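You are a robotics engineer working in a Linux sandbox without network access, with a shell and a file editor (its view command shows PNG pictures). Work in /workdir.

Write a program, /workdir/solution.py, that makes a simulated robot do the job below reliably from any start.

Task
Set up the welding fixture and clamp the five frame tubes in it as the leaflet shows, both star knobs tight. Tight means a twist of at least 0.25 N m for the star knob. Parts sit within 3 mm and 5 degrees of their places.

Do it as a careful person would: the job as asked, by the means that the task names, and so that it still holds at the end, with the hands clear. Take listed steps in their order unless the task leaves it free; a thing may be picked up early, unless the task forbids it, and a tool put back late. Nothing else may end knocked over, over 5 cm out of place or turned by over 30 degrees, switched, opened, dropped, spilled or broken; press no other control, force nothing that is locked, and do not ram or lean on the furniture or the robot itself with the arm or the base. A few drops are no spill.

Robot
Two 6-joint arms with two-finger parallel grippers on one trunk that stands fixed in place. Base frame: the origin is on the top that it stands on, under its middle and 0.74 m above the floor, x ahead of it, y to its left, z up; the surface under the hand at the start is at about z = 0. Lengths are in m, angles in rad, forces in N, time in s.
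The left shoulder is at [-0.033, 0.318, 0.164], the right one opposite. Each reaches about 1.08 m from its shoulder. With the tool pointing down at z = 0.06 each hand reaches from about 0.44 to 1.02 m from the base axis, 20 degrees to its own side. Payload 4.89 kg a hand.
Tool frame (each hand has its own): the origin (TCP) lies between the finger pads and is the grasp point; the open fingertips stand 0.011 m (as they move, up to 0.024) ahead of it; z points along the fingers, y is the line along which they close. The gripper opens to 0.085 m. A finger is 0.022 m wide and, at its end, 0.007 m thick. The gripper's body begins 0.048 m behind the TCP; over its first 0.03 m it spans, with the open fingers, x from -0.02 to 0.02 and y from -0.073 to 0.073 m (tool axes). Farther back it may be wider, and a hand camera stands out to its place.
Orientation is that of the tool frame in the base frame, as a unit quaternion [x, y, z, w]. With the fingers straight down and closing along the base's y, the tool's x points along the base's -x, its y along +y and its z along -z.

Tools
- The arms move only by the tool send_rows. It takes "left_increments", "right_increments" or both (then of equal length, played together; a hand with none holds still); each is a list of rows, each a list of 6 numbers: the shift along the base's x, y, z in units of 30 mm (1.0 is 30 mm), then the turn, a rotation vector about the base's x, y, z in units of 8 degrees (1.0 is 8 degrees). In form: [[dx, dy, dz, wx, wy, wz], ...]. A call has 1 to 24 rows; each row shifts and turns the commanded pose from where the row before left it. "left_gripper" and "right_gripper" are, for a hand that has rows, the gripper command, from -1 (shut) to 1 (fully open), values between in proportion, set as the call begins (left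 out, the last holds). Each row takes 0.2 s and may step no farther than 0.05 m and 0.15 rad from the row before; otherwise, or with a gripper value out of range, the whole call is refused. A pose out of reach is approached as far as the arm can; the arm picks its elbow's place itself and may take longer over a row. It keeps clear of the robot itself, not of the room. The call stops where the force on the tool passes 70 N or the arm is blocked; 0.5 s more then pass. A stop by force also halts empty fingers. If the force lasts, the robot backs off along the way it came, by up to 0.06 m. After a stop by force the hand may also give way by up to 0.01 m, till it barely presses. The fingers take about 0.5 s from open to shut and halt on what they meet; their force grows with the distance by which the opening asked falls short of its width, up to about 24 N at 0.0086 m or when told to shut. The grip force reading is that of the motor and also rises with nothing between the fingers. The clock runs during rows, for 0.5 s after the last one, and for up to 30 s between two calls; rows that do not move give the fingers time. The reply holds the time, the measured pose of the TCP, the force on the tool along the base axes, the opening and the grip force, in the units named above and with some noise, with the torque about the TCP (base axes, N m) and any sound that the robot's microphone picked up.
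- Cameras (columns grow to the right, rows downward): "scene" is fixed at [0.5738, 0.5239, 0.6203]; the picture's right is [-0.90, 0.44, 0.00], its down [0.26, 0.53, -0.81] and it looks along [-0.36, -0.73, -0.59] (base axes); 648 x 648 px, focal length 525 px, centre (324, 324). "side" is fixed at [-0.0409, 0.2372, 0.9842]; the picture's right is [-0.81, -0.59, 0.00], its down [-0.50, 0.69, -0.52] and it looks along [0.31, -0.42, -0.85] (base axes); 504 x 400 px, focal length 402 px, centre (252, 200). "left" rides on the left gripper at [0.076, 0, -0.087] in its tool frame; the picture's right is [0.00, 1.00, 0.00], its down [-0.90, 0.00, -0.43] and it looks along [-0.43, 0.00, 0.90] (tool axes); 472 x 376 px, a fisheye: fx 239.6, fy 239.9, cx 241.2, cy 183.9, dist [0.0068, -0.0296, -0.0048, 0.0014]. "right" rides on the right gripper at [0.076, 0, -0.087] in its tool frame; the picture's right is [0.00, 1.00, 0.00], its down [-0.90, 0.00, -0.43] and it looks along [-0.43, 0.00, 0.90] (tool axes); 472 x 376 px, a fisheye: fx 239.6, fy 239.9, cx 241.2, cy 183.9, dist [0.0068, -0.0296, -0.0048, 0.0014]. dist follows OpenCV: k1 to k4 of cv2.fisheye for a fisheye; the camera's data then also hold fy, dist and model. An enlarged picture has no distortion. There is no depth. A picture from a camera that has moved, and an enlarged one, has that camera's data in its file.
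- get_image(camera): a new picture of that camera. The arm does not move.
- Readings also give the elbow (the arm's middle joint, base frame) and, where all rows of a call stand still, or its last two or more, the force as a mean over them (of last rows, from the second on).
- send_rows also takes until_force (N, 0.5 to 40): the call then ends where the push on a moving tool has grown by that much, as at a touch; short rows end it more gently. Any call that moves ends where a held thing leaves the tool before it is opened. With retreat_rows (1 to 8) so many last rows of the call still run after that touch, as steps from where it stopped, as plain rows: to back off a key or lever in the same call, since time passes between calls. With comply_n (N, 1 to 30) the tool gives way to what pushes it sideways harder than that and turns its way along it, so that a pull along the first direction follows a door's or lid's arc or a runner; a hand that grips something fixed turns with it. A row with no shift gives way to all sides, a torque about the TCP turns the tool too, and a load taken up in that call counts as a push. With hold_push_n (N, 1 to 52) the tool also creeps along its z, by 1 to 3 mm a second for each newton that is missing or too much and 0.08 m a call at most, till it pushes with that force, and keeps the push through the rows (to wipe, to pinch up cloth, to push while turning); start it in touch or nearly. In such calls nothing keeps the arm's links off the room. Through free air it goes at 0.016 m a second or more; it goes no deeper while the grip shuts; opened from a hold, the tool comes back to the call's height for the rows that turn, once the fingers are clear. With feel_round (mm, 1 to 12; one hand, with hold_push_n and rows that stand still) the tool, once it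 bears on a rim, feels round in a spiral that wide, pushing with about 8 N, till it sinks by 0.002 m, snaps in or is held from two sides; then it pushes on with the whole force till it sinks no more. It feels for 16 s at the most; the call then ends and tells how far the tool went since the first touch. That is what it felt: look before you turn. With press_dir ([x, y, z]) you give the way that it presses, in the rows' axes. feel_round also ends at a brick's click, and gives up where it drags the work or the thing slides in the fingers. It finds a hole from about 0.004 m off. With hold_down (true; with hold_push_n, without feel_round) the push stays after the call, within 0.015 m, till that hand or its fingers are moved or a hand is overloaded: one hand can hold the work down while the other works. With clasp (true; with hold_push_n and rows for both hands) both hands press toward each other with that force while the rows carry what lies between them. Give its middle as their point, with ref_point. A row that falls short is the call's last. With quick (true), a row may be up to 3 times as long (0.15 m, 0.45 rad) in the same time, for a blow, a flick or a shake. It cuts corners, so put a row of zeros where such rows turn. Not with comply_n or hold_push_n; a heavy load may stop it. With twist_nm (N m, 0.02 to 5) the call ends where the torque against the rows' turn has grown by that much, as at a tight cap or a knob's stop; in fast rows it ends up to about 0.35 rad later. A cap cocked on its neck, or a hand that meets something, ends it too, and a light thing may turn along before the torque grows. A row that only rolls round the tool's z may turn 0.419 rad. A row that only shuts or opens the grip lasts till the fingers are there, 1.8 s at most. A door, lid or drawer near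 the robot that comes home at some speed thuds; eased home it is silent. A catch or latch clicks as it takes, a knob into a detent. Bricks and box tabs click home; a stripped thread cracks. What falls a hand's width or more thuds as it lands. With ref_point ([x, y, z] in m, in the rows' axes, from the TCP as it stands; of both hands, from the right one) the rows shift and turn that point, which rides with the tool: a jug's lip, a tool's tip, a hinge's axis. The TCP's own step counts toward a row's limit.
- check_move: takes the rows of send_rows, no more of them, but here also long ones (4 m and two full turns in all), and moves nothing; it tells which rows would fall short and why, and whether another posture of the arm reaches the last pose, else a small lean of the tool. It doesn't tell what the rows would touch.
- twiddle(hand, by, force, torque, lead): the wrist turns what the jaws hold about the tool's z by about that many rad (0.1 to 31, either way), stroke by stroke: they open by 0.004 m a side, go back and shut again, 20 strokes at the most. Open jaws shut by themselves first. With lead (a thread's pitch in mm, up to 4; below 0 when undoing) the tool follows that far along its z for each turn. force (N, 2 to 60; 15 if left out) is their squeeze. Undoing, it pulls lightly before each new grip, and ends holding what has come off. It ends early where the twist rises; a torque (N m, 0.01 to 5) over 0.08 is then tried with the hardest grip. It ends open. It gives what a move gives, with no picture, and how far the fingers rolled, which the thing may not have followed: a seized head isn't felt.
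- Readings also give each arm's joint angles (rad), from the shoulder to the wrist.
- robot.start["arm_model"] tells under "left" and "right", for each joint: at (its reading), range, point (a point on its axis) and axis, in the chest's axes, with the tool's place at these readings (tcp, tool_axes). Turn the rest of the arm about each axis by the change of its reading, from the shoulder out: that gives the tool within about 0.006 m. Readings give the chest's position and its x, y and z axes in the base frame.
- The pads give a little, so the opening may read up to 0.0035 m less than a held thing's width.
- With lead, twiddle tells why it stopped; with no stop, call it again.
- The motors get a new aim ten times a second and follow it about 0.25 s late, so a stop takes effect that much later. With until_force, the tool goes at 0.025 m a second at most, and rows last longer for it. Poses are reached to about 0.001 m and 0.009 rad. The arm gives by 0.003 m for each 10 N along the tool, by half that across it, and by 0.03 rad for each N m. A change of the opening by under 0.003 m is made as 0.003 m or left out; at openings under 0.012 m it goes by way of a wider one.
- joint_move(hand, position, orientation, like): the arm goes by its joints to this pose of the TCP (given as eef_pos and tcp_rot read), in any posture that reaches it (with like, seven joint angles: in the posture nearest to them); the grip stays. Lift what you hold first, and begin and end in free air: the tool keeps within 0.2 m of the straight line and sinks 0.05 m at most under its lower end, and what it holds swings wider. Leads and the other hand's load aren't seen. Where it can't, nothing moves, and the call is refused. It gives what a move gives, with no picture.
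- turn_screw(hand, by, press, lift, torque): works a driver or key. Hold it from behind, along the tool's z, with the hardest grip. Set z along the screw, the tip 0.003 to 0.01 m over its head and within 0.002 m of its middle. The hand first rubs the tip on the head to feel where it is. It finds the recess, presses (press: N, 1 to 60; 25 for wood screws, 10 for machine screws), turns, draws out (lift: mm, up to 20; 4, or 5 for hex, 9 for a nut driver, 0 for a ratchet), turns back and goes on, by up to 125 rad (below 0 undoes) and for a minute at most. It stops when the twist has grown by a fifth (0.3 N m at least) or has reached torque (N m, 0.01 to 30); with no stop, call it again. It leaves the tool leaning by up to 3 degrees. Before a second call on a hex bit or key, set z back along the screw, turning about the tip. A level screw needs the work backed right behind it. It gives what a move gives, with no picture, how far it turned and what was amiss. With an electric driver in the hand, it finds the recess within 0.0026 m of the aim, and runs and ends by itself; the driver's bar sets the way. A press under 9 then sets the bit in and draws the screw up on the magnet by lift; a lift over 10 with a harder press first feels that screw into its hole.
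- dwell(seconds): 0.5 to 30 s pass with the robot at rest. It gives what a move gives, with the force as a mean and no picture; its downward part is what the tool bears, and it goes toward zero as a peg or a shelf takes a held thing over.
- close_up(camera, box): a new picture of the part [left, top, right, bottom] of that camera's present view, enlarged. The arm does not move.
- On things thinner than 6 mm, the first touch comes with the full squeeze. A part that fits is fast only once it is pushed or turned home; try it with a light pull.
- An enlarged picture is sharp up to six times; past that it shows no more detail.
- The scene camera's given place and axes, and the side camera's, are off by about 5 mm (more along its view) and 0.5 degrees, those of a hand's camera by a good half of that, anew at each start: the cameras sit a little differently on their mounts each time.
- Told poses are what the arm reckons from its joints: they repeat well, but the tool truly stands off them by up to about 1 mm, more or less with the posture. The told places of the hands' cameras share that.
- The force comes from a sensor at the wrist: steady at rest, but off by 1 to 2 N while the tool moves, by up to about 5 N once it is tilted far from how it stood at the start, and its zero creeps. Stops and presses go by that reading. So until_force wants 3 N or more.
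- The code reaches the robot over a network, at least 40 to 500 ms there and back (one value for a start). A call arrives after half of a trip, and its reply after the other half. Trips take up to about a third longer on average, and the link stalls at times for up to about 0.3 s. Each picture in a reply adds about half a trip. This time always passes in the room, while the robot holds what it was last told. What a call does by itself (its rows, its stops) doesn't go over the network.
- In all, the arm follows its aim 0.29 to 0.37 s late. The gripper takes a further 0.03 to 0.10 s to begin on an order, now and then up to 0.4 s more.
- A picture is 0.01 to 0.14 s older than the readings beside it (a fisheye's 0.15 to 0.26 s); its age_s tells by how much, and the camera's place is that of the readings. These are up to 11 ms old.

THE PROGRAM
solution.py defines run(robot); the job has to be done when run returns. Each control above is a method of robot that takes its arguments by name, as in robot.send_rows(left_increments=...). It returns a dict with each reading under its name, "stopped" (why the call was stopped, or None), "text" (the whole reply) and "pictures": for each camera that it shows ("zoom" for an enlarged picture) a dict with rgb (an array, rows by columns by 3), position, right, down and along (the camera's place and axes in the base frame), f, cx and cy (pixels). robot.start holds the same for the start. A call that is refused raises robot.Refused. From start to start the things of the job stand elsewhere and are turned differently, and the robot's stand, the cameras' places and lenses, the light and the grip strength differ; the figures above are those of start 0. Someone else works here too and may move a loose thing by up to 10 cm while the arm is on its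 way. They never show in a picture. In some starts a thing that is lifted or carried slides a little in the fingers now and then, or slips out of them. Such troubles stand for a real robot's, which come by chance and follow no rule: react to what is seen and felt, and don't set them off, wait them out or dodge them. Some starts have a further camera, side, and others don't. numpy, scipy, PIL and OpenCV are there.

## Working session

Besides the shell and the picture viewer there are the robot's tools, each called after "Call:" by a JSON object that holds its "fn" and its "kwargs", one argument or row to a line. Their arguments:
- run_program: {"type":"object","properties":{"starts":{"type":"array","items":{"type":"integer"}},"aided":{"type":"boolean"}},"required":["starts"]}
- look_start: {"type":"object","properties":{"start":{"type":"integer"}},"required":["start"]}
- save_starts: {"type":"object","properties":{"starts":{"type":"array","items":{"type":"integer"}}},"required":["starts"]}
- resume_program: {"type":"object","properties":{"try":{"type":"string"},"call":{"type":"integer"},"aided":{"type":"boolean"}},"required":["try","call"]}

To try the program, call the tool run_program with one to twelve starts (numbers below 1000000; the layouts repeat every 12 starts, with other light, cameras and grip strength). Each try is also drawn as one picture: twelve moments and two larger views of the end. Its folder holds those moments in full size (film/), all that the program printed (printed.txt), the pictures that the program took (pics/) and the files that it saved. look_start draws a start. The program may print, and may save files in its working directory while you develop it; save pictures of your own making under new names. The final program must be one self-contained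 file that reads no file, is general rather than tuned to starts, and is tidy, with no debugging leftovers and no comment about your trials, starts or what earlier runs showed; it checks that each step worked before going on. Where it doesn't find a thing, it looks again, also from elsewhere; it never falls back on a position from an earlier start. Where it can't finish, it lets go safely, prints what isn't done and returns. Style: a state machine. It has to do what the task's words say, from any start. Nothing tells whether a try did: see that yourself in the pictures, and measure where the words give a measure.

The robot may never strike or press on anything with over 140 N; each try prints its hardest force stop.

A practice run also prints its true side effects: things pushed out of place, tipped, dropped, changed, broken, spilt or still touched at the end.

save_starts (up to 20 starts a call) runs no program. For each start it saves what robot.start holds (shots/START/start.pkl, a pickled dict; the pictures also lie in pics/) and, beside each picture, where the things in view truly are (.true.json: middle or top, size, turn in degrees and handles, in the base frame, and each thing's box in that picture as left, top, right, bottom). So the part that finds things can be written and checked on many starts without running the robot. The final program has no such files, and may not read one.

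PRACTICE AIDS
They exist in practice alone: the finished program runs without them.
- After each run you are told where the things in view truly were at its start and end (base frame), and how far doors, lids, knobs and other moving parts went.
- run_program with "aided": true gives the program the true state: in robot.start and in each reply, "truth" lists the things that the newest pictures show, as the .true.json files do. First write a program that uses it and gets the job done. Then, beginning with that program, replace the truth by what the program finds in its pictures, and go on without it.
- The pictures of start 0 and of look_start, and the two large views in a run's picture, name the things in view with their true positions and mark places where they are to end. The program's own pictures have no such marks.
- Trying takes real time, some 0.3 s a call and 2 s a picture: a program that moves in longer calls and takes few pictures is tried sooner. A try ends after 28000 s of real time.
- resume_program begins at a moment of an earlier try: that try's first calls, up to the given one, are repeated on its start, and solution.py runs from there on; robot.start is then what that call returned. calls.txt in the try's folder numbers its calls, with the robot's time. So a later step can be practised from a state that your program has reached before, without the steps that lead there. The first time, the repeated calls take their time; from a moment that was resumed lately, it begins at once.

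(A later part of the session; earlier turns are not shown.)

```bash
cd /workdir && cat src/90_job.py
```

```text
# ------------------------------------------------------------------ the job

MOST_STEPS = 900
MOST_TROUBLES = 40
MOST_SURVEYS = 6
KNOB_LIFTS = np.linspace(0, KNOB.entry, 3)
CALIBRATION_VIEWS = ((-0.03, -0.13, DOWN, 0.0), (0.05, -0.13, leaning(1.57, 0.3), 1.57), (0, 0, leaning(0, 0.5), 0.0),
                     (0.05, 0.13, DOWN, -1.57), (-0.03, 0.13, leaning(-1.57, 0.3), -2.8))


def patch(x, y, z, radius):
    """Points spread over a level square."""
    span = np.linspace(-radius, radius, 5)
    return np.array([(x + a, y + b, z) for a in span for b in span])


def outer_points(kind, pose):
    """The points of a part that a look from above should see."""
    points = apply(pose, kind.skin)
    return points[points[:, 2] > np.median(points[:, 2]) - 0.001]


def ways_on(kind):
    """How a part may sit at its place: a bar can swivel on its stud, and a knob ride high on it."""
    if kind is KNOB:
        return [turn(Z * yaw, Z * lift) for yaw in np.radians((0, 20, 40)) for lift in KNOB_LIFTS]
    return [turn(Z * yaw) for yaw in np.radians(np.arange(-40, 41, 8))] if kind is BAR else [UPRIGHT]


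def misplacement(kind, pose, place):
    """How far and by what angle a part is off a place."""
    shift = length(apply(pose, kind.middle) - apply(place, kind.middle))
    if kind in (PIN, WASHER, KNOB):
        lean = angle(pose[:3, 2], place[:3, 2])
        return shift, min(lean, np.pi - lean) if kind is WASHER else lean
    return shift, min(length(difference(pose, place @ like)[1]) for like in kind.alike)


def fits(kind, pose, place):
    shift, turned = misplacement(kind, pose, place)
    return shift < 0.0025 and turned < 0.07


class Job:
    """A state machine: each state is a method that acts, checks, and returns the next state."""

    def __init__(self, robot):
        self.robot, self.work = robot, Workplace(robot)
        self.planner = Planner(self.work)
        self.places = leaflet_places()
        self.plan = None                # the transfer under way
        self.tug = None                 # or else the drag that has to go before it
        self.place = None               # the place that has just been filled
        self.views = []                 # the latest close views
        self.fresh = []                 # the parts that were found in them
        self.seen = None                # the part's pose as the hand last saw it
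        self.down = None                # which way was down in the tool's frame as the part was lifted
        self.empty_torque = None        # at the wrist, before the part was taken
        self.gauged = False
        self.lost = None                # (kind, spot) of a part that is not where it was
        self.misses = []                # parts that could not be had where they seemed to be
        self.attempts = 0               # failed ones in this transfer
        self.setbacks = 0               # troubles since the last success or survey
        self.steps = self.troubles = self.surveys = 0

    def run(self):
        state = self.find_fixture
        while state:
            state = self.step(state)

    def step(self, state):
        endings = (self.let_go, self.finish, self.report)
        self.steps += 1
        if state not in endings and (self.steps > MOST_STEPS or self.troubles > MOST_TROUBLES):
            return self.let_go
        try:
            return state()
        except (Trouble, self.robot.Refused) as trouble:
            print(f"{state.__name__}: {trouble}")
            self.troubles += 1
            self.setbacks += 1
            return endings[endings.index(state) + 1] if state in endings else self.recover

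    # ---- getting to know the bench

    def find_fixture(self):
        work = self.work
        for height, hand in itertools.product((0.42, 0.52), work.hands):
            for y in np.array([-0.45, -0.2, 0.05, -0.7]) * hand.arm.mirror[1]:
                work.call_on(hand)
                work.travel(hand, tool_down((0.38, y, height)))
                plate, share = find_plate(work.snap(hand, patch(0.42, y, 0, 0.3)))
                if share > 0.8:
                    work.plate = plate
                    work.choose_parking()
                    return self.calibrate
        print("The fixture plate was not found.")
        return self.finish

    def calibrate(self):
        """Each hand measures the plate and its own camera's mount."""
        work = self.work
        for hand in [hand for hand in work.hands if hand.plate is None]:
            views = [work.look(apply(work.plate, HOLES[length(HOLES - (x, y, 0)) < 0.11] + 0.002 * Z), 0.22, hand,
                               margin=0.02, sight=sight, yaw=yaw) for x, y, sight, yaw in CALIBRATION_VIEWS]
            views = [view for view in views if view]
            if len(views) > 1:
                plate, misfit = calibrate(hand.camera, views, work.plate, Solids(work.furniture()))
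                if misfit > 0.0005:
                    raise Trouble("the plate's holes do not fit the pictures")
                hand.plate = plate
                work.plate = turn(Z * difference(np.eye(4), plate)[1][2], (*plate[:2, 3], PLATE_TOP))
        ready = [hand for hand in work.hands if hand.plate is not None]
        if not ready:
            raise Trouble("no hand can get a good look at the plate")
        for hand in work.hands:
            if hand.plate is None:
                hand.plate, hand.camera.grey = work.plate, ready[0].camera.grey
        return self.survey

    def survey(self):
        """Look the whole bench over, each time from another side, for the parts that are not known."""
        work, views = self.work, []
        sight = leaning(2.1 * self.surveys, 0.35) if self.surveys else DOWN
        self.surveys, self.setbacks, self.lost, self.views, self.fresh = self.surveys + 1, 0, None, [], []
        standing = Solids(surroundings(work.plate) + mast())
        for row, y in enumerate(np.linspace(0.5, -0.5, 6)):
            for x in (-0.28, -0.05, 0.2)[::1 if row % 2 else -1]:
                points = apply(work.plate, patch(x, y, -0.02, 0.11))
                points = points[standing.distance(points) > 0]
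                if len(points) > 3:
                    points[:, 2] = ground(work.plate, points) + 0.02
                    views.append(work.look(points, 0.36, margin=0.08, sight=sight))
        views = [view for view in views if view]
        corners = apply(work.plate, [(x, y, 0) for x in BENCH[0] for y in BENCH[1]])
        chart = Chart(corners.min(0)[:2], corners.max(0)[:2], work.plate)
        self.trust(self.take_stock(views, chart, SURE if self.surveys > 1 else FOUND))
        return self.choose

    def search(self):
        """Look from all sides at the spot where a part went missing."""
        work, (kind, spot) = self.work, self.lost
        points = patch(spot[0], spot[1], 0, 0.07)
        points[:, 2] = ground(work.plate, points) + 0.03
        sights = [DOWN] + [leaning(azimuth, 0.5) for azimuth in np.arange(3) * 2.1 + 0.9 * self.troubles]
        views = [work.look(points, 0.28 + kind.size / 2, margin=0.08 + kind.size / 2, sight=sight) for sight in sights]
        self.views, self.lost, reach = [view for view in views if view], None, 0.2 + kind.size
        self.fresh = self.take_stock(self.views, Chart(spot[:2] - reach, spot[:2] + reach, work.plate), SURE)
        found = sum(part.kind is kind and not self.doubts(part) for part in work.parts) == kind.count
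        return self.choose if found or self.surveys >= MOST_SURVEYS else self.survey

    def take_stock(self, views, chart, sure):
        """Forget loose parts that are gone or in doubt. Returns the missing ones that are found."""
        work, found = self.work, []
        for part in [part for part in work.parts if part.place is None and chart.covers(part.middle)]:
            near, solids = showing(views, part.kind, part.pose), Solids(work.things(but=part))
            in_sight = any(view.sees(outer_points(part.kind, part.pose), solids).all() for view in near)
            if self.doubts(part) or in_sight and refined(part.kind, part.pose, near, solids).score < 0.5 * part.score:
                work.parts.remove(part)
        for kind in KINDS:
            missing = kind.count - sum(part.kind is kind for part in work.parts)
            if missing:
                guesses = [work.plate @ place.pose @ way for place in self.wanted(kind) for way in ways_on(kind)]
                parts = find_parts(kind, missing, views, chart, work.plate, work.things(), guesses, self.misses, sure)
                work.parts += parts
                found += [part for part in parts if not self.adopt(part)]
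        return found

    def adopt(self, part):
        """Leave a part where it is found if that is its place."""
        for place in self.wanted(part.kind):
            pose = self.work.plate @ place.pose
            if any(fits(part.kind, part.pose, shifted(pose, Z * lift)) for lift in KNOB_LIFTS * (part.kind is KNOB)):
                part.place, place.part, place.done = place, part, part.kind is not KNOB
                return True
        return False

    def forget(self, part):
        """Have a part searched for."""
        self.work.parts.remove(part)
        if part.place:
            part.place.part = None
        self.lost = part.kind, part.middle

    def miss(self, part):
        """Have a part searched for, and hold it against its spot that it could not be had there."""
        self.misses.append(replace(part))
        self.forget(part)

    def doubts(self, part):
        return times_missed(part, self.misses) > 2

    def trust(self, parts):
        self.misses = [miss for miss in self.misses if not any(times_missed(part, [miss]) for part in parts)]

    # ---- one transfer

    def open_places(self):
        """The places that the leaflet's present step still has to fill."""
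        waiting = [place for place in self.places if not place.done]
        return [place for place in waiting if place.step == waiting[0].step]

    def wanted(self, kind):
        return [place for place in self.open_places() if place.kind is kind and place.part is None]

    def choose(self):
        """Decide what comes next. Whatever lies astray on the plate is cleared first."""
        work, places = self.work, self.open_places()
        self.plan, self.attempts = None, 0
        if not places:
            return self.finish
        if self.setbacks > 5 and self.surveys < MOST_SURVEYS:
            return self.survey
        self.place = next((place for place in places if place.part), None)
        if self.place:
            return self.tighten if self.place.kind is KNOB else self.verify
        loose = [part for part in work.parts if part.place is None]
        astray = [part for part in loose if over(PLATE, work.plate, part.middle)]
        due = [part for part in loose if part.kind is places[0].kind]
        parts = astray[:1] or [part for part in due if part in self.fresh] or due
        if not parts:
            print(f"No {places[0].kind.name} is known.")
            return self.survey if self.surveys < MOST_SURVEYS else self.finish
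        self.plan = self.planner.best(parts, self.wanted(parts[0].kind), work.hands)
        part = self.plan.part if self.plan else parts[0]
        if part not in self.fresh:
            if self.plan is None:
                self.forget(part)
            return self.inspect if self.plan else self.search
        awkward = self.plan is None or times_missed(part, self.misses) % 3 == 2
        self.tug = self.planner.tug(part) if awkward else None
        if self.plan is None and self.tug is None:
            self.miss(part)
            raise Trouble(f"no hand can get hold of the {part.kind.name}")
        return self.drag if self.tug else self.approach

    def drag(self):
        """Draw a part that cannot be gripped where it lies to a better spot, and look for it there."""
        work, tug, self.plan = self.work, self.tug, None
        work.call_on(tug.hand)
        tug.hand.grip(DRAG_OPENING)
        work.travel(tug.hand, tug.berth.hover)
        work.spurned.append((tug.hand, tug.berth.pose))
        self.miss(tug.part)
        draw_along(tug)
        self.trust([tug.part])
        self.lost, self.troubles = (tug.part.kind, tug.part.middle + tug.way), self.troubles + 1
        if tug.hand.line(shifted(tug.hand.aim, Z * tug.berth.lift), until_force=15):
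            raise Trouble("the hand caught on something as it rose")
        work.rise(tug.hand)
        return self.search

    def inspect(self):
        """Look at the part closely, for it may have been moved, and plan anew with what is seen."""
        work, hand, part = self.work, self.plan.hand, self.plan.part
        kind, pick = part.kind, self.plan.pick.pose
        view = work.look(outer_points(kind, part.pose), 0.2 + kind.size, hand, margin=0.08,
                         sight=leaning(np.arctan2(pick[1, 1], pick[0, 1]), 0.3),
                         yaw=np.arctan2(-pick[1, 0], -pick[0, 0]))
        if view is None:
            raise Trouble(f"the {hand.name} hand cannot get a look at the {kind.name}")
        seen = refined(kind, part.pose, [view], Solids(work.things(but=part)))
        if seen.score < max(FOUND, 0.75 * part.score) or misplacement(kind, seen.pose, part.pose)[0] > 0.01:
            self.plan = None
            self.forget(part)
            raise Trouble(f"the {kind.name} does not show as it did")
        part.pose, self.views, self.fresh = seen.pose, [view], [part]
        self.plan = self.planner.plan(hand, part, [self.plan.goal], self.plan.cost + 3)
        return self.approach if self.plan else self.choose

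    def approach(self):
        """Hover over the part and measure it once more from there."""
        work, plan = self.work, self.plan
        hand, part, kind = plan.hand, plan.part, plan.part.kind
        work.call_on(hand)
        hand.grip(plan.pick.opening)
        work.travel(hand, plan.pick.hover)
        points = outer_points(kind, part.pose)
        points = points[length(points - plan.pick.pose[:3, 3]) < 0.09]
        view = work.snap(hand, widened(points, 0.02))
        solids = Solids(work.things(but=part))
        play = NEARLY_LYING if kind is BLOCK else LYING
        self.seen = fit(kind, part.pose, self.views + [view], solids, play, reaches=(0.004, 0.002, 0.001))
        self.views, self.fresh = [], []
        if score(kind, self.seen, [view], solids) < 0.45 * part.score:
            raise Trouble(f"the {kind.name} does not show where it should be")
        return self.grasp

    def grasp(self):
        work, plan = self.work, self.plan
        hand, part = plan.hand, plan.part
        target = self.seen @ plan.grip
        above_it = shifted(target, 0.028 * unit(Z - target[2, 1] * target[:3, 1]))
        hand.line(shifted(above_it, Z * (plan.pick.lift - 0.028)))
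        self.empty_torque = hand.wrist_torque
        if hand.line(above_it, until_force=6) or hand.line(target, step=0.003, until_force=5):
            short = hand.pose[2, 3] - target[2, 3]
            if short > 0.003:
                raise Trouble(f"the fingers met something {1000 * short:.0f} mm above the {part.kind.name}")
            hand.line(shifted(hand.aim, Z * 0.0012))
        hand.grip(0)
        if abs(hand.width - plan.width) > 0.005:
            raise Trouble(f"the fingers shut to {1000 * hand.width:.0f} mm on the {part.kind.name}")
        work.parts.remove(part)
        shift, vector = difference(np.eye(4), inverse(target) @ hand.pose)      # the pads centre the part
        part.pose = inverse(plan.grip @ turn(vector * Y, shift * (X + Z)))
        hand.held, hand.held_width = part, hand.width
        self.down, self.gauged = -hand.pose[2, :3], False
        return self.lift

    def lift(self):
        """Lift the part into free air. One that does not come as it should is left where it was."""
        hand, kind, pick = self.plan.hand, self.plan.part.kind, self.plan.pick
        lying = hand.aim @ hand.held.pose
        lifted, *onward = (shifted(lying, offset) for offset in pick.way_out)
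        stuck = hand.lower(lifted, 25, step=0.01)
        if stuck or kind is LONG_TUBE and imbalance(hand, self.empty_torque) > 0.02:
            hand.lower(lying, 12, step=0.003)
            self.open_hand(hand, pick.opening, hand.load)
            raise Trouble(f"the {kind.name} {'is stuck' if stuck else 'hangs out of balance'}")
        if any(hand.lower(pose, 6) for pose in onward):
            raise Trouble(f"the {kind.name} met something as it was drawn out")
        return self.carry

    def carry(self):
        self.work.travel(self.plan.hand, self.plan.drop.hover)
        self.plan.hand.check_hold()
        return self.seat if self.gauged else self.gauge

    def gauge(self):
        """See whether the part has slid in the fingers, and allow for it."""
        work, plan = self.work, self.plan
        hand, part, kind = plan.hand, plan.part, plan.part.kind
        points = apply(hand.load, kind.skin)
        view = work.snap(hand, widened(points[length(points - hand.pose[:3, 3]) < 0.1], 0.012))
        hand.check_hold()
        pose = slide(kind, hand.load, view, (self.down, -hand.pose[2, :3]))
        self.gauged = True
        if pose is None:
            return self.seat
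        pitch = length(difference(hand.load, pose)[1])
        part.pose = inverse(hand.pose) @ pose
        print(f"The {kind.name} has slid in the fingers.")
        if plan.place is None or pitch < 0.1:
            self.plan = self.planner.plan(hand, part, [plan.goal], plan.cost + 3) or plan
        return self.put_aside if self.plan is plan else self.carry

    def put_aside(self):
        """Put the held part on the bench to take it afresh: back where it lay, if that was on the bench."""
        hand, part, plate = self.plan.hand, self.plan.part, self.work.plate
        plan = None
        if self.plan.place and apply(self.seen, part.kind.corners)[:, 2].min() < 0.002:
            plan = self.planner.plan(hand, part, [Goal(inverse(plate) @ self.seen[None])], 2 * DEAREST)
        plan = plan or self.planner.relay(part, self.wanted(part.kind), [hand])
        if plan is None:
            print(f"There is no spot to put the {part.kind.name} down.")
            return self.let_go
        self.plan, self.attempts = plan, 0
        return self.carry

    def seat(self):
        plan = self.plan
        hand, kind = plan.hand, plan.part.kind
        target = hand.plate @ plan.target
        if plan.place is None:
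            set_down(hand, target)
        elif kind in TUBES:
            outward = hand.plate[:3, :3] @ np.sign(plan.target[:3, 3] * (1, 1, 0))
            leans = np.sign(hand.pose[:3, 2] @ target[:3, 2] + 1e-9)
            lay_tube(hand, target, outward, leans * (-1) ** self.attempts)
        elif kind is KNOB:
            start_thread(hand, target, feel=self.attempts > 0)
        else:
            push_home(hand, target)
        return self.release

    def release(self):
        plan = self.plan
        self.open_hand(plan.hand, plan.drop.opening, self.work.plate @ plan.target)
        if plan.place:
            plan.part.place, plan.place.part = plan.place, plan.part
        if plan.hand.line(shifted(plan.hand.aim, Z * plan.drop.lift), until_force=15):
            raise Trouble("the hand caught on something as it rose")
        return self.choose

    def open_hand(self, hand, opening, pose):
        """Let go of the held part, which stays at that pose."""
        hand.grip(opening)
        hand.take_bearings()
        part, hand.held = hand.held, None
        part.pose = pose
        self.work.parts.append(part)

    def verify(self):
        """See that the part is in its place."""
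        work, place = self.work, self.place
        part, kind = place.part, place.kind
        view = work.look(outer_points(kind, part.pose), 0.17 + kind.size, margin=0.03)
        if view is None:
            raise Trouble(f"no hand can get a look at the {kind.name}")
        plate = next(hand.plate for hand in work.hands if hand.camera is view.camera)
        target = plate @ inverse(work.plate) @ part.pose
        seen = refined(kind, target, [view], Solids(work.things(but=part)))
        if seen.score < FOUND or not fits(kind, seen.pose, target):
            self.forget(part)
            raise Trouble(f"the {kind.name} does not show in its place")
        place.done, self.setbacks = True, 0
        return self.choose

    def tighten(self):
        """Turn a knob that has been started on its stud until it is tight."""
        work, place = self.work, self.place
        hand, spot = self.planner.wrench(place)
        work.call_on(hand)
        hand.grip(spot.opening)
        work.travel(hand, spot.hover)
        try:
            if hand.line(spot.pose, step=0.005, until_force=6):
                raise Trouble("the fingers met something above the knob")
            screw_down(hand)
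            check_knob(hand, hand.plate @ place.pose)
        except Trouble:
            self.forget(place.part)
            raise
        place.done, self.setbacks = True, 0
        work.rise(hand)
        return self.choose

    # ---- when something goes wrong, and at the end

    def get_clear(self, hand):
        """Find out whether a hand still holds its part, and lift it."""
        hand.follow([hand.aim] * 2)
        hand.aim = hand.pose
        if hand.held and not hand.holds():
            self.lost = hand.held.kind, self.work.whereabouts(hand.held)
            hand.held = self.plan = None
        if not hand.held and hand.opening == 0:
            hand.grip(hand.width + 0.012)
        self.work.rise(hand)

    def recover(self):
        """Get clear and take the job up again."""
        work = self.work
        for hand in work.hands:
            self.get_clear(hand)
        if work.plate is None:
            return self.find_fixture
        if any(hand.plate is None for hand in work.hands):
            return self.calibrate
        plan = self.plan
        if plan and plan.hand.held:
            self.attempts, self.gauged = self.attempts + 1, False
            if plan.place and self.attempts < 2 + (plan.part.kind in TUBES):
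                return self.carry
            work.spurned.append((plan.hand, plan.drop.pose))
            return self.put_aside
        if plan and plan.part.place is None:
            work.spurned.append((plan.hand, plan.pick.pose))
            self.miss(plan.part)
        self.plan = None
        return self.search if self.lost else self.choose

    def let_go(self):
        """The job cannot be finished: set down gently what is held."""
        for hand in self.work.hands:
            self.get_clear(hand)
            if hand.held:
                plan = self.planner.relay(hand.held, [], [hand])
                if plan:
                    with suppress(Trouble):
                        self.work.travel(hand, plan.drop.hover)
                hand.line(shifted(hand.aim, -Z * hand.aim[2, 3]), step=0.004, until_force=4)
                self.open_hand(hand, hand.width + 0.012, hand.load)
        return self.finish

    def finish(self):
        for hand in self.work.hands:
            self.work.rise(hand)
            self.work.park(hand)
        return self.report

    def report(self):
        undone = [place.label for place in self.places if not place.done]
        print("Not done: " + "; ".join(undone) if undone else "The fixture is set up and both knobs are tight.")


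def run(robot):
    Job(robot).run()
```

```bash
cd /workdir && cat src/40_sight.py; cat dev/t_knob.py dev/t_drop.py dev/edit.py dev/lib.py
```

```text
# ------------------------------------------------------------------ pictures

PIXEL_MIDDLE = 0.25
GAMMA = 2.2


def told_pose(picture):
    axes = np.array([picture["right"], picture["down"], picture["along"]]).T
    return frame(picture["position"], Rotation.from_matrix(axes).as_matrix())


def above(values, level, softness):
    return special.expit((values - level) / softness).astype(np.float32)


class Camera:
    """A hand's fisheye camera, and what is learnt about it on the way."""

    def __init__(self, name, picture, tool):
        self.name = name
        self.mount = inverse(tool) @ told_pose(picture)
        self.focal, self.centre = picture["f"], np.array([picture["cx"], picture["cy"]])
        self.size = np.array(picture["rgb"].shape[1::-1])
        self.error = np.eye(4)          # the true camera in the frame of the told one
        self.grey = None                # the plate's colour as this camera shows it

    def pixels(self, tool, points):
        local = apply(inverse(tool @ self.mount), points)
        return self.centre + self.focal * unit(local[:, :2]) * angle(local, Z)[:, None]

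    def box(self, tool, points):
        """The square part of the fisheye picture that holds the points."""
        pixels = np.clip(self.pixels(tool, points), 0, self.size)
        low, high = pixels.min(0), pixels.max(0)
        side = np.clip(max(high - low), 80, 280)
        corner = np.clip((low + high - side) / 2, 0, self.size - side)
        return [int(v) for v in (*corner, *corner + side)]


class View:
    """An enlarged, undistorted picture, with the robot as it stood in it."""

    def __init__(self, picture, camera, tool, balls, arms):
        self.rgb, self.camera, self.tool = picture["rgb"], camera, tool
        self.told = told_pose(picture)
        self.focal, self.centre = picture["f"], np.array([picture["cx"], picture["cy"]])
        self.size = np.array(self.rgb.shape[1::-1])
        self.balls = np.c_[apply(tool, balls[:, :3]), balls[:, 3]]
        self.arms = Solids(arms)

    @property
    def pose(self):
        return self.told @ self.camera.error

    @cached_property
    def light(self):
        """The picture in linear light, where a blurred edge stays in its place."""
        return cv2.GaussianBlur((self.rgb.astype(np.float32) / 255) ** GAMMA, (0, 0), 0.7)

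    @property
    def logs(self):
        return np.log(cv2.GaussianBlur(self.rgb.astype(np.float32), (0, 0), 0.8) + 4)

    @cached_property
    def colours(self):
        """For each colour of a part, how much each pixel looks like it."""
        red, green, blue = (self.logs - self.camera.grey).transpose(2, 0, 1)
        a, b = (red - green) / 0.23, (green - blue) / 0.34      # the bench's wood is (1, 1)
        warmth = (a + b) / 2
        reddish, bluish = above(a - np.maximum(b, 0), 2, 0.3), above(-warmth, 0.9, 0.2)
        neutral = above(-np.abs(warmth), -0.5, 0.12)
        dark = above(-green - 0.7 * np.maximum(warmth, 0), -0.1, 0.15) * (1 - reddish) * (1 - bluish)
        layers = {"red": reddish, "blue": bluish,
                  "brass": above(b - a / 2, 1, 0.12),
                  "steel": neutral * (above(green, -0.5, 0.15) + above(green, 0.25, 0.12)) / 2,
                  "black": dark * (1 + above(-green, 0.3, 0.12)) / 2}
        return {colour: layer.astype(np.float16) for colour, layer in layers.items()}

    @cached_property
    def ridges(self):
        """For eight directions, how clearly (0 to 1) an edge runs across it at or next to each pixel."""
        right, down = np.gradient(np.log(cv2.GaussianBlur(self.rgb.astype(np.float32), (0, 0), 1.2) + 12), axis=(1, 0))
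        changes = (length(right * float(np.cos(t)) + down * float(np.sin(t))) for t in np.arange(8) * np.pi / 8)
        return np.array([cv2.dilate(c / (c + 0.04), np.ones((3, 3))) for c in changes], np.float16)

    def sharpness(self, points, normals):
        """How clearly an edge runs across each normal at the points."""
        pixels = np.clip(np.rint(self.project(points) - PIXEL_MIDDLE), 0, self.size - 1).astype(int)
        ways = np.rint(np.arctan2(normals[:, 1], normals[:, 0]) * 8 / np.pi).astype(int) % 8
        return self.ridges[ways, pixels[..., 1], pixels[..., 0]].astype(float)

    def shows(self, solids, colour, pixels):
        """At which pixels the first of the solids in the line of sight has that colour."""
        rays = unit(np.c_[(pixels - self.centre) / self.focal, np.ones(len(pixels))]) @ self.pose[:3, :3].T
        ranges = solids.of_colour(colour).first_hit(self.pose[:3, 3], rays)
        shown = np.isfinite(ranges)
        if shown.any():
            shown[shown] = ranges[shown] < solids.first_hit(self.pose[:3, 3], rays[shown]) + 1e-6
        return shown

    def project(self, points, pose=None):
        local = apply(inverse(self.pose if pose is None else pose), points)
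        return self.centre + self.focal * local[..., :2] / np.maximum(local[..., 2:], 1e-3)

    def scale(self, points):
        """Pixels per metre at the points."""
        return self.focal / np.maximum(apply(inverse(self.pose), points)[..., 2], 1e-3)

    def sees(self, points, solids, border=3):
        """Which points lie in the picture and are not hidden."""
        pixels, eye = self.project(points), self.pose[:3, 3]
        seen = np.all((pixels > border) & (pixels < self.size - 1 - border), axis=1)
        rays = points[seen] - eye
        free = np.min([solids.first_hit(eye, unit(rays)), self.arms.first_hit(eye, unit(rays)),
                       first_ball_hit(eye, unit(rays), self.balls)], axis=0)
        seen[seen] = free > length(rays) - 0.003
        return seen

    def sample(self, layer, pixels):
        """A layer of the picture at a two-dimensional array of pixels."""
        maps = (pixels - PIXEL_MIDDLE).astype(np.float32)
        return cv2.remap(np.asarray(layer, np.float32), maps, None, cv2.INTER_LINEAR, borderMode=cv2.BORDER_REPLICATE)

    def edges(self, points, normals, reach, inside):
        """Find an outline near where it is expected.

        It is sought along each point's outward normal in the picture, as a sharp change of
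        colour at which the layer `inside` falls off. Returns its pixels and their weights.
        """
        pixels = self.project(points)
        spans = np.maximum(reach * self.scale(points), 2.5)
        steps = np.linspace(-1.5, 1.5, 49)
        lines = pixels[:, None] + (spans[:, None] * steps)[..., None] * normals[:, None]
        beside = normals[:, None, ::-1] * (1.5, -1.5)
        colour = sum(self.sample(self.light, lines + k * beside) for k in (-1, 0, 1)) / 3
        change = length(ndimage.gaussian_filter1d(colour, 1.0, axis=1, order=1))
        fall = -ndimage.gaussian_filter1d(self.sample(inside, lines), 4.0, axis=1, order=1) * 10
        merit = np.sqrt(change) * (0.1 + np.clip(fall, 0, 1)) * np.exp(-steps ** 2 / 2) * (np.abs(steps) <= 1)
        peaks = (change >= np.roll(change, 1, 1)) & (change >= np.roll(change, -1, 1))
        best = np.argmax(merit * peaks, axis=1).clip(1, len(steps) - 2)
        rows = np.arange(len(points))
        before, peak, after = (change[rows, best + k] for k in (-1, 0, 1))
        fraction = np.clip((after - before) / np.maximum(4 * peak - 2 * before - 2 * after, 1e-9), -0.5, 0.5)
        offsets = spans * np.interp(best + fraction, np.arange(len(steps)), steps)
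        contrast = peak / (spans * (steps[1] - steps[0])) / (colour[rows, best].mean(1) + 0.005)
        weights = np.clip(contrast / 0.08, 0, 1) * np.clip(0.3 + fall[rows, best], 0, 1) * peaks[rows, best]
        return pixels + offsets[:, None] * normals, weights


class Chart:
    """A grid over part of the bench, on which pictures are laid flat."""

    PITCH = 0.002

    def __init__(self, low, high, plate=None):
        xs, ys = (np.arange(a, b, self.PITCH) for a, b in zip(low, high))
        self.xy = np.stack(np.meshgrid(xs, ys, indexing="ij"), axis=-1)
        self.shape = self.xy.shape[:2]
        self.ground = np.zeros(self.shape) if plate is None else ground(plate, self.xy)

    def points(self, height):
        return np.dstack([self.xy, self.ground + height])

    def lay(self, view, layer, height):
        return view.sample(layer, view.project(self.points(height)))

    def _where(self, test, height):
        """The cells whose points pass a test, worked out on a coarser grid."""
        coarse = self.points(height)[::3, ::3]
        passed = ndimage.binary_erosion(test(coarse.reshape(-1, 3)).reshape(coarse.shape[:2]), border_value=1)
        return passed.repeat(3, 0).repeat(3, 1)[:self.shape[0], :self.shape[1]]

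    def seen(self, view, solids, height):
        return self._where(lambda points: view.sees(points, solids), height)

    def clear_of(self, view, solids, colour, height):
        """The cells that have nothing of a colour behind them."""
        return self._where(lambda points: ~view.shows(solids, colour, view.project(points)), height)

    def grain(self, view, height):
        """How clearly edges run through the cells, by the cosine and sine of twice their normal's angle."""
        a, b = np.gradient(self.lay(view, view.logs, height), axis=(0, 1))
        return np.sum([a * a - b * b, 2 * a * b], axis=-1) / np.sum(a * a + b * b + 0.03 ** 2, axis=-1)

    def relief(self, solids):
        """How high the solids reach over each cell."""
        points = self.points(0).reshape(-1, 3)
        eye = points.mean(0) + 200 * Z
        rays = unit(points - eye)
        return np.maximum(eye[2] + solids.first_hit(eye, rays) * rays[:, 2], 0).reshape(self.shape)

    def covers(self, point):
        return np.all((point[:2] > self.xy[0, 0] + 0.04) & (point[:2] < self.xy[-1, -1] - 0.04))

    def cells(self, points):
        cells = np.rint((points[..., :2] - self.xy[0, 0]) / self.PITCH).astype(int)
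        return tuple(np.moveaxis(np.clip(cells, 0, np.subtract(self.shape, 1)), -1, 0))

    @classmethod
    def stencil(cls, radius):
        """Offsets of the cells round a middle cell."""
        span = np.arange(-int(radius / cls.PITCH), int(radius / cls.PITCH) + 1) * cls.PITCH
        return np.stack(np.meshgrid(span, span, indexing="ij"), axis=-1)


def correlate(layer, stencil):
    return cv2.filter2D(layer, -1, stencil.astype(np.float32), borderType=cv2.BORDER_CONSTANT)


# ------------------------------------------------------------------ finding the plate


def find_plate(view):
    """The pose that fits the plate's grid of holes best, and the share of holes seen there."""
    below = view.pose[:2, 3]
    chart = Chart(below - 0.5, below + 0.5)
    light = chart.lay(view, view.logs[..., 2], PLATE_TOP)
    spots = ndimage.grey_closing(cv2.GaussianBlur(light, (0, 0), 1.5), 13) - cv2.GaussianBlur(light, (0, 0), 1.5)
    spots = cv2.GaussianBlur(np.clip(spots / 0.4, 0, 1), (0, 0), 1) * chart.seen(view, Solids([]), PLATE_TOP)
    offsets = Chart.stencil(0.24)
    best = (0, None)
    for yaw in np.radians(np.arange(-30, 31, 1.5)):
        stencil = np.zeros(offsets.shape[:2])
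        for marks, sign in ((HOLES, 1), (BETWEEN_HOLES, -1)):
            cells = np.rint((apply(turn(Z * yaw), marks)[:, :2] - offsets[0, 0]) / Chart.PITCH).astype(int)
            stencil[cells[:, 0], cells[:, 1]] = sign / len(marks)
        score = correlate(spots, stencil)
        if score.max() > best[0]:
            best = score.max(), turn(Z * yaw, (*chart.xy.reshape(-1, 2)[score.argmax()], PLATE_TOP))
    return best[1], best[0]


def rims(view, pose, middles, radius, count=16):
    """Points on level circles in a frame, and their outward normals in the picture."""
    t = np.arange(count) * 2 * np.pi / count
    spokes = np.c_[np.cos(t), np.sin(t), 0 * t]
    points = (np.reshape(middles, (-1, 1, 3)) + radius * spokes).reshape(-1, 3)
    ahead = points + 1e-4 * np.tile(np.cross(Z, spokes), (len(points) // count, 1))
    tangents = unit(view.project(apply(pose, ahead)) - view.project(apply(pose, points)))
    return points, tangents[:, ::-1] * (-1, 1)


def nudged(pose, x):
    return pose @ turn(x[3:6], x[:3])


def calibrate(camera, views, plate, solids):
    """Fit the camera's mount and the plate's pose to the rims of the holes.

    Sets the camera's error and grey. Returns the plate's pose and the typical misfit.
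    """
    for reach in (0.007, 0.005, 0.003, 0.0015, 0.001):
        found = []
        for view in views:
            points, normals = rims(view, plate, HOLES, HOLE_RADIUS)
            seen = view.sees(apply(plate, points), solids, border=12)
            if seen.any():
                points, normals = points[seen], normals[seen]
                pixels, weights = view.edges(apply(plate, points), normals, reach, -view.logs[..., 2])
                found.append((view, points, normals, pixels, weights / view.scale(apply(plate, points))))

        def misfit(x):
            rows = [weights * np.sum(normals * (view.project(apply(nudged(plate, x[6:]), points),
                                                             nudged(view.pose, x)) - pixels), axis=1)
                    for view, points, normals, pixels, weights in found]
            mount, lie = difference(np.eye(4), nudged(camera.error, x)), nudged(plate, x[6:])
            return 1000 * np.concatenate([*rows, mount[0] * 0.1, mount[1] * 0.02, lie[2, :2] * 0.05,
                                          [(lie[2, 3] - PLATE_TOP) * 0.1]])

        fit = optimize.least_squares(misfit, np.zeros(12), loss="soft_l1", f_scale=250 * reach, x_scale=0.001)
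        camera.error, plate = nudged(camera.error, fit.x), nudged(plate, fit.x[6:])
    bare = apply(plate, BETWEEN_HOLES)
    camera.grey = np.median(np.vstack(
        [view.sample(view.logs, view.project(bare)[None])[0, view.sees(bare, solids)] for view in views]), axis=0)
    return plate, np.median(np.abs(fit.fun)) / 1000


exec(open('/workdir/dev/t_drop.py').read().split("if __name__")[0])
# t_knob.py kind RUN:v0:v1 ... : search, then plan
kind=[k for k in KINDS if sys.argv[1] in k.name][0]; ims=[]
for a in sys.argv[2:]:
    run,n0,n1=a.split(':'); w,V,d=load(run,range(int(n0),int(n1)+1)); w.choose_parking()
    for h in w.hands: h.plate=w.plate
    if d['lost']: spot=d['lost'][1][:2]; chart=Chart(spot-.2-kind.size,spot+.2+kind.size,w.plate)
    else:
        c=apply(w.plate,[(x,y,0) for x in BENCH[0] for y in BENCH[1]]); chart=Chart(c.min(0)[:2],c.max(0)[:2],w.plate)
    places=[p for p in leaflet_places() if p.kind is kind and not any(q.kind is kind and length(q.pose[:3,3]-apply(w.plate,p.pose[:3,3]))<.005 for q in w.parts)]
    n=kind.count-sum(p.kind is kind for p in w.parts); t=time.time()
    guesses=[w.plate@p.pose@y for p in places for y in ways_on(kind)]
    ps=find_parts(kind,n,V,chart,w.plate,w.things(),guesses,[],SURE); print(a,f'{time.time()-t:.0f}s',[(round(p.score,2),np.round(p.middle-w.plate[:3,3],3),np.round(p.pose[:3,2],2)) for p in ps])
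    for p in ps[:1]:
        ims+=[crop(v,kind,p.pose,200,Solids(w.things())) for v in (showing(V,kind,p.pose)*4)[:4]]
        w.parts.append(p); t=time.time(); pl=Planner(w); plan=pl.best([p],places,w.hands)
        if plan: print(f'    {time.time()-t:.0f}s plan',plan.hand.name,'width',plan.width,'open',round(plan.pick.opening,3),f'cost {plan.cost:.1f} pick {plan.pick.cost:.1f} tilt {np.degrees(angle(plan.pick.pose[:3,2],-Z)):.0f}','->',plan.place.label if plan.place else np.round(plan.target[2,:3],2))
        else: tg=pl.tug(p); print(f'    {time.time()-t:.0f}s no plan; tug',tg and tg.way)
if ims: save('/workdir/v/fits.png',ims,4)
exec(open('/workdir/dev/lib.py').read())
# t_drop.py RUN kind v0 v1 [x y]
def load(run,ns):
    s=int(run.split('start')[1]); w=workplace(s); cams={h.name:h.camera for h in w.hands}; V=[]
    for n in ns:
        d=pickle.load(open(f'/workdir/runs/{run}/views/{n}.pkl','rb')); v=undump(d,cams); v.camera.error=d['error']; v.camera.grey=d['grey']; v.n=n; V.append(v)
    w.plate=d['plate']; w.parts=[Part(BYNAME[n],p,0.6,place=True if pl else None) for n,p,pl in d['parts']]
    return w,V,d
if __name__=='__main__':
    w,V,d=load(sys.argv[1],range(int(sys.argv[3]),int(sys.argv[4])+1)); kind=[k for k in KINDS if sys.argv[2] in k.name][0]
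    spot=np.array([float(a) for a in sys.argv[5:7]]) if len(sys.argv)>5 else d['lost'][1][:2]; reach=0.2+kind.size
    chart=Chart(spot-reach,spot+reach,w.plate); F=[]
    for f in (lying,tumbled):
        t=time.time(); found=sorted(f(kind,1,V,chart,w.plate,w.things()),key=lambda p:-p.score); F+=found
        print(f.__name__,len(found),f'{time.time()-t:.1f}s')
        for p in found[:3]: print(f'   {p.score:.2f}',np.round(p.middle,4),np.round(p.pose[2,:3],2),'overlap',overlaps(p,Solids(w.things())))
    print([(t['centre'],t['tilt']) for t in d.get('truth',[]) if t['name']==kind.name])
    p=max(F,key=lambda p:p.score)
    save('/workdir/v/fits.png',[crop(v,kind,p.pose,300,Solids(w.things())) for v in V],min(4,len(V)))
def sub(path,*pairs):
    path='/workdir/src/'+path; s=open(path).read()
    for a,b in zip(pairs[::2],pairs[1::2]):
        assert s.count(a)==1,(s.count(a),a[:70]); s=s.replace(a,b)
    open(path,'w').write(s)
def between(path,a,b,new):
    path='/workdir/src/'+path; s=open(path).read(); assert s.count(a)==1,(s.count(a),a)
    i=s.index(a); j=s.index(b,i+1) if b else len(s); open(path,'w').write(s[:i]+new+s[j:])
import pickle,glob,json,sys,time
exec(''.join(open(f).read() for f in sorted(glob.glob('/workdir/src/*.py'))))
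np.set_printoptions(precision=4,suppress=True,linewidth=200)
YC=[-.34,-.44,-.09,-.04,-.54,-.14,-.44,-.54,-.44,-.54,-.44,-.04]
def start(s): return pickle.load(open(f'/workdir/shots/{s}/start.pkl','rb'))
def workplace(s):
    class R: start=globals()['start'](s%12)
    w=Workplace(R); w.plate=frame((.405,YC[s%12],.04)); return w
class NoCam: error=np.eye(4); name='fixed'
def fixed_view(p): return View(p,NoCam,np.eye(4),np.zeros((1,4)),[])
def draw_prisms(im,view,prisms,col=(0,255,0),sc=1):
    for p in prisms:
        a,b=p.ring(-p.half[2]),p.ring(p.half[2])
        segs=[(a[i-1],a[i]) for i in range(len(a))]+[(b[i-1],b[i]) for i in range(len(a))]+[(a[i],b[i]) for i in range(0,len(a),max(1,len(a)//4))]
        for u,v in segs:
            P=np.linspace(u,v,12); ok=apply(inverse(view.pose),P)[:,2]>0.03
            if ok.sum()>1:
                uv=view.project(P[ok])*sc-0.5
                cv2.polylines(im,[np.int32(np.clip(uv,-1e4,1e4)*16)],False,col,1,cv2.LINE_AA,4)
def save(path,ims,cols):
    h=max(i.shape[0] for i in ims); w=max(i.shape[1] for i in ims)
    M=np.zeros((h*((len(ims)+cols-1)//cols),w*cols,3),np.uint8)
    for j,i in enumerate(ims):
        if i.ndim==2: i=np.dstack([i]*3)
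        M[(j//cols)*h:(j//cols)*h+i.shape[0],(j%cols)*w:(j%cols)*w+i.shape[1]]=np.clip(i,0,255)
    cv2.imwrite(path,M[:,:,::-1])
def undump(d,cams):
    R=d['told']
    p=dict(rgb=d['rgb'],position=R[:3,3],right=R[:3,0],down=R[:3,1],along=R[:3,2],f=d['f'],cx=d['c'][0],cy=d['c'][1])
    v=View(p,cams[d['name']],d['tool'],np.zeros((1,4)),[Prism(*a) for a in d['arms']]); v.balls=d['balls']; return v
def load_survey(path):
    s=int(path.rstrip('/').split('start')[1]); D=pickle.load(open(path+'/survey.pkl','rb')); w=workplace(s)
    cams={h.name:h.camera for h in w.hands}
    for n,c in cams.items(): c.error=D['error'][n]
    w.plate=D['plate']
    return w,{k:[undump(d,cams) for d in v] for k,v in D['cal'].items()},[undump(d,cams) for d in D['survey']],[undump(d,cams) for d in D['search']]
def truth(s):
    out=[]
    for f in sorted(glob.glob(f'/workdir/shots/{s%12}/pics/*.true.json')):
        for t in json.load(open(f))['things']:
            if not any(t['name']==o['name'] and length(np.subtract(t['centre'],o['centre']))<0.005 for o in out): out.append(t)
    return out
def draw_part(im,v,kind,pose,col=(0,255,0),S=Solids([]),sc=1,off=(0,0)):
    pts,nor=visible_outline(v,kind,pose,S)
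    for q in (v.project(apply(pose,pts))-PIXEL_MIDDLE+0.5-off)*sc: cv2.circle(im,(int(q[0]),int(q[1])),1 if sc>1 else 0,col,-1)
def crop(v,kind,pose,size=240,S=Solids([]),layer=None):
    m=apply(pose,kind.middle); c=v.project(m); r=int(min(kind.size,0.08)*1.5*v.scale(m))+4
    o=np.int32(c)-r; src=v.rgb if layer is None else np.uint8(np.dstack([layer*255]*3))
    big=cv2.copyMakeBorder(src,1000,1000,1000,1000,cv2.BORDER_CONSTANT)[o[1]+1000:o[1]+1000+2*r,o[0]+1000:o[0]+1000+2*r]
    if big.shape[0]!=2*r or big.shape[1]!=2*r: return np.zeros((size,size,3),np.uint8)
    im=cv2.resize(big,(size,size),interpolation=cv2.INTER_CUBIC); draw_part(im,v,kind,pose,(0,255,0),S,size/(2*r),o); return im
BYNAME={k.name:k for k in KINDS}
```

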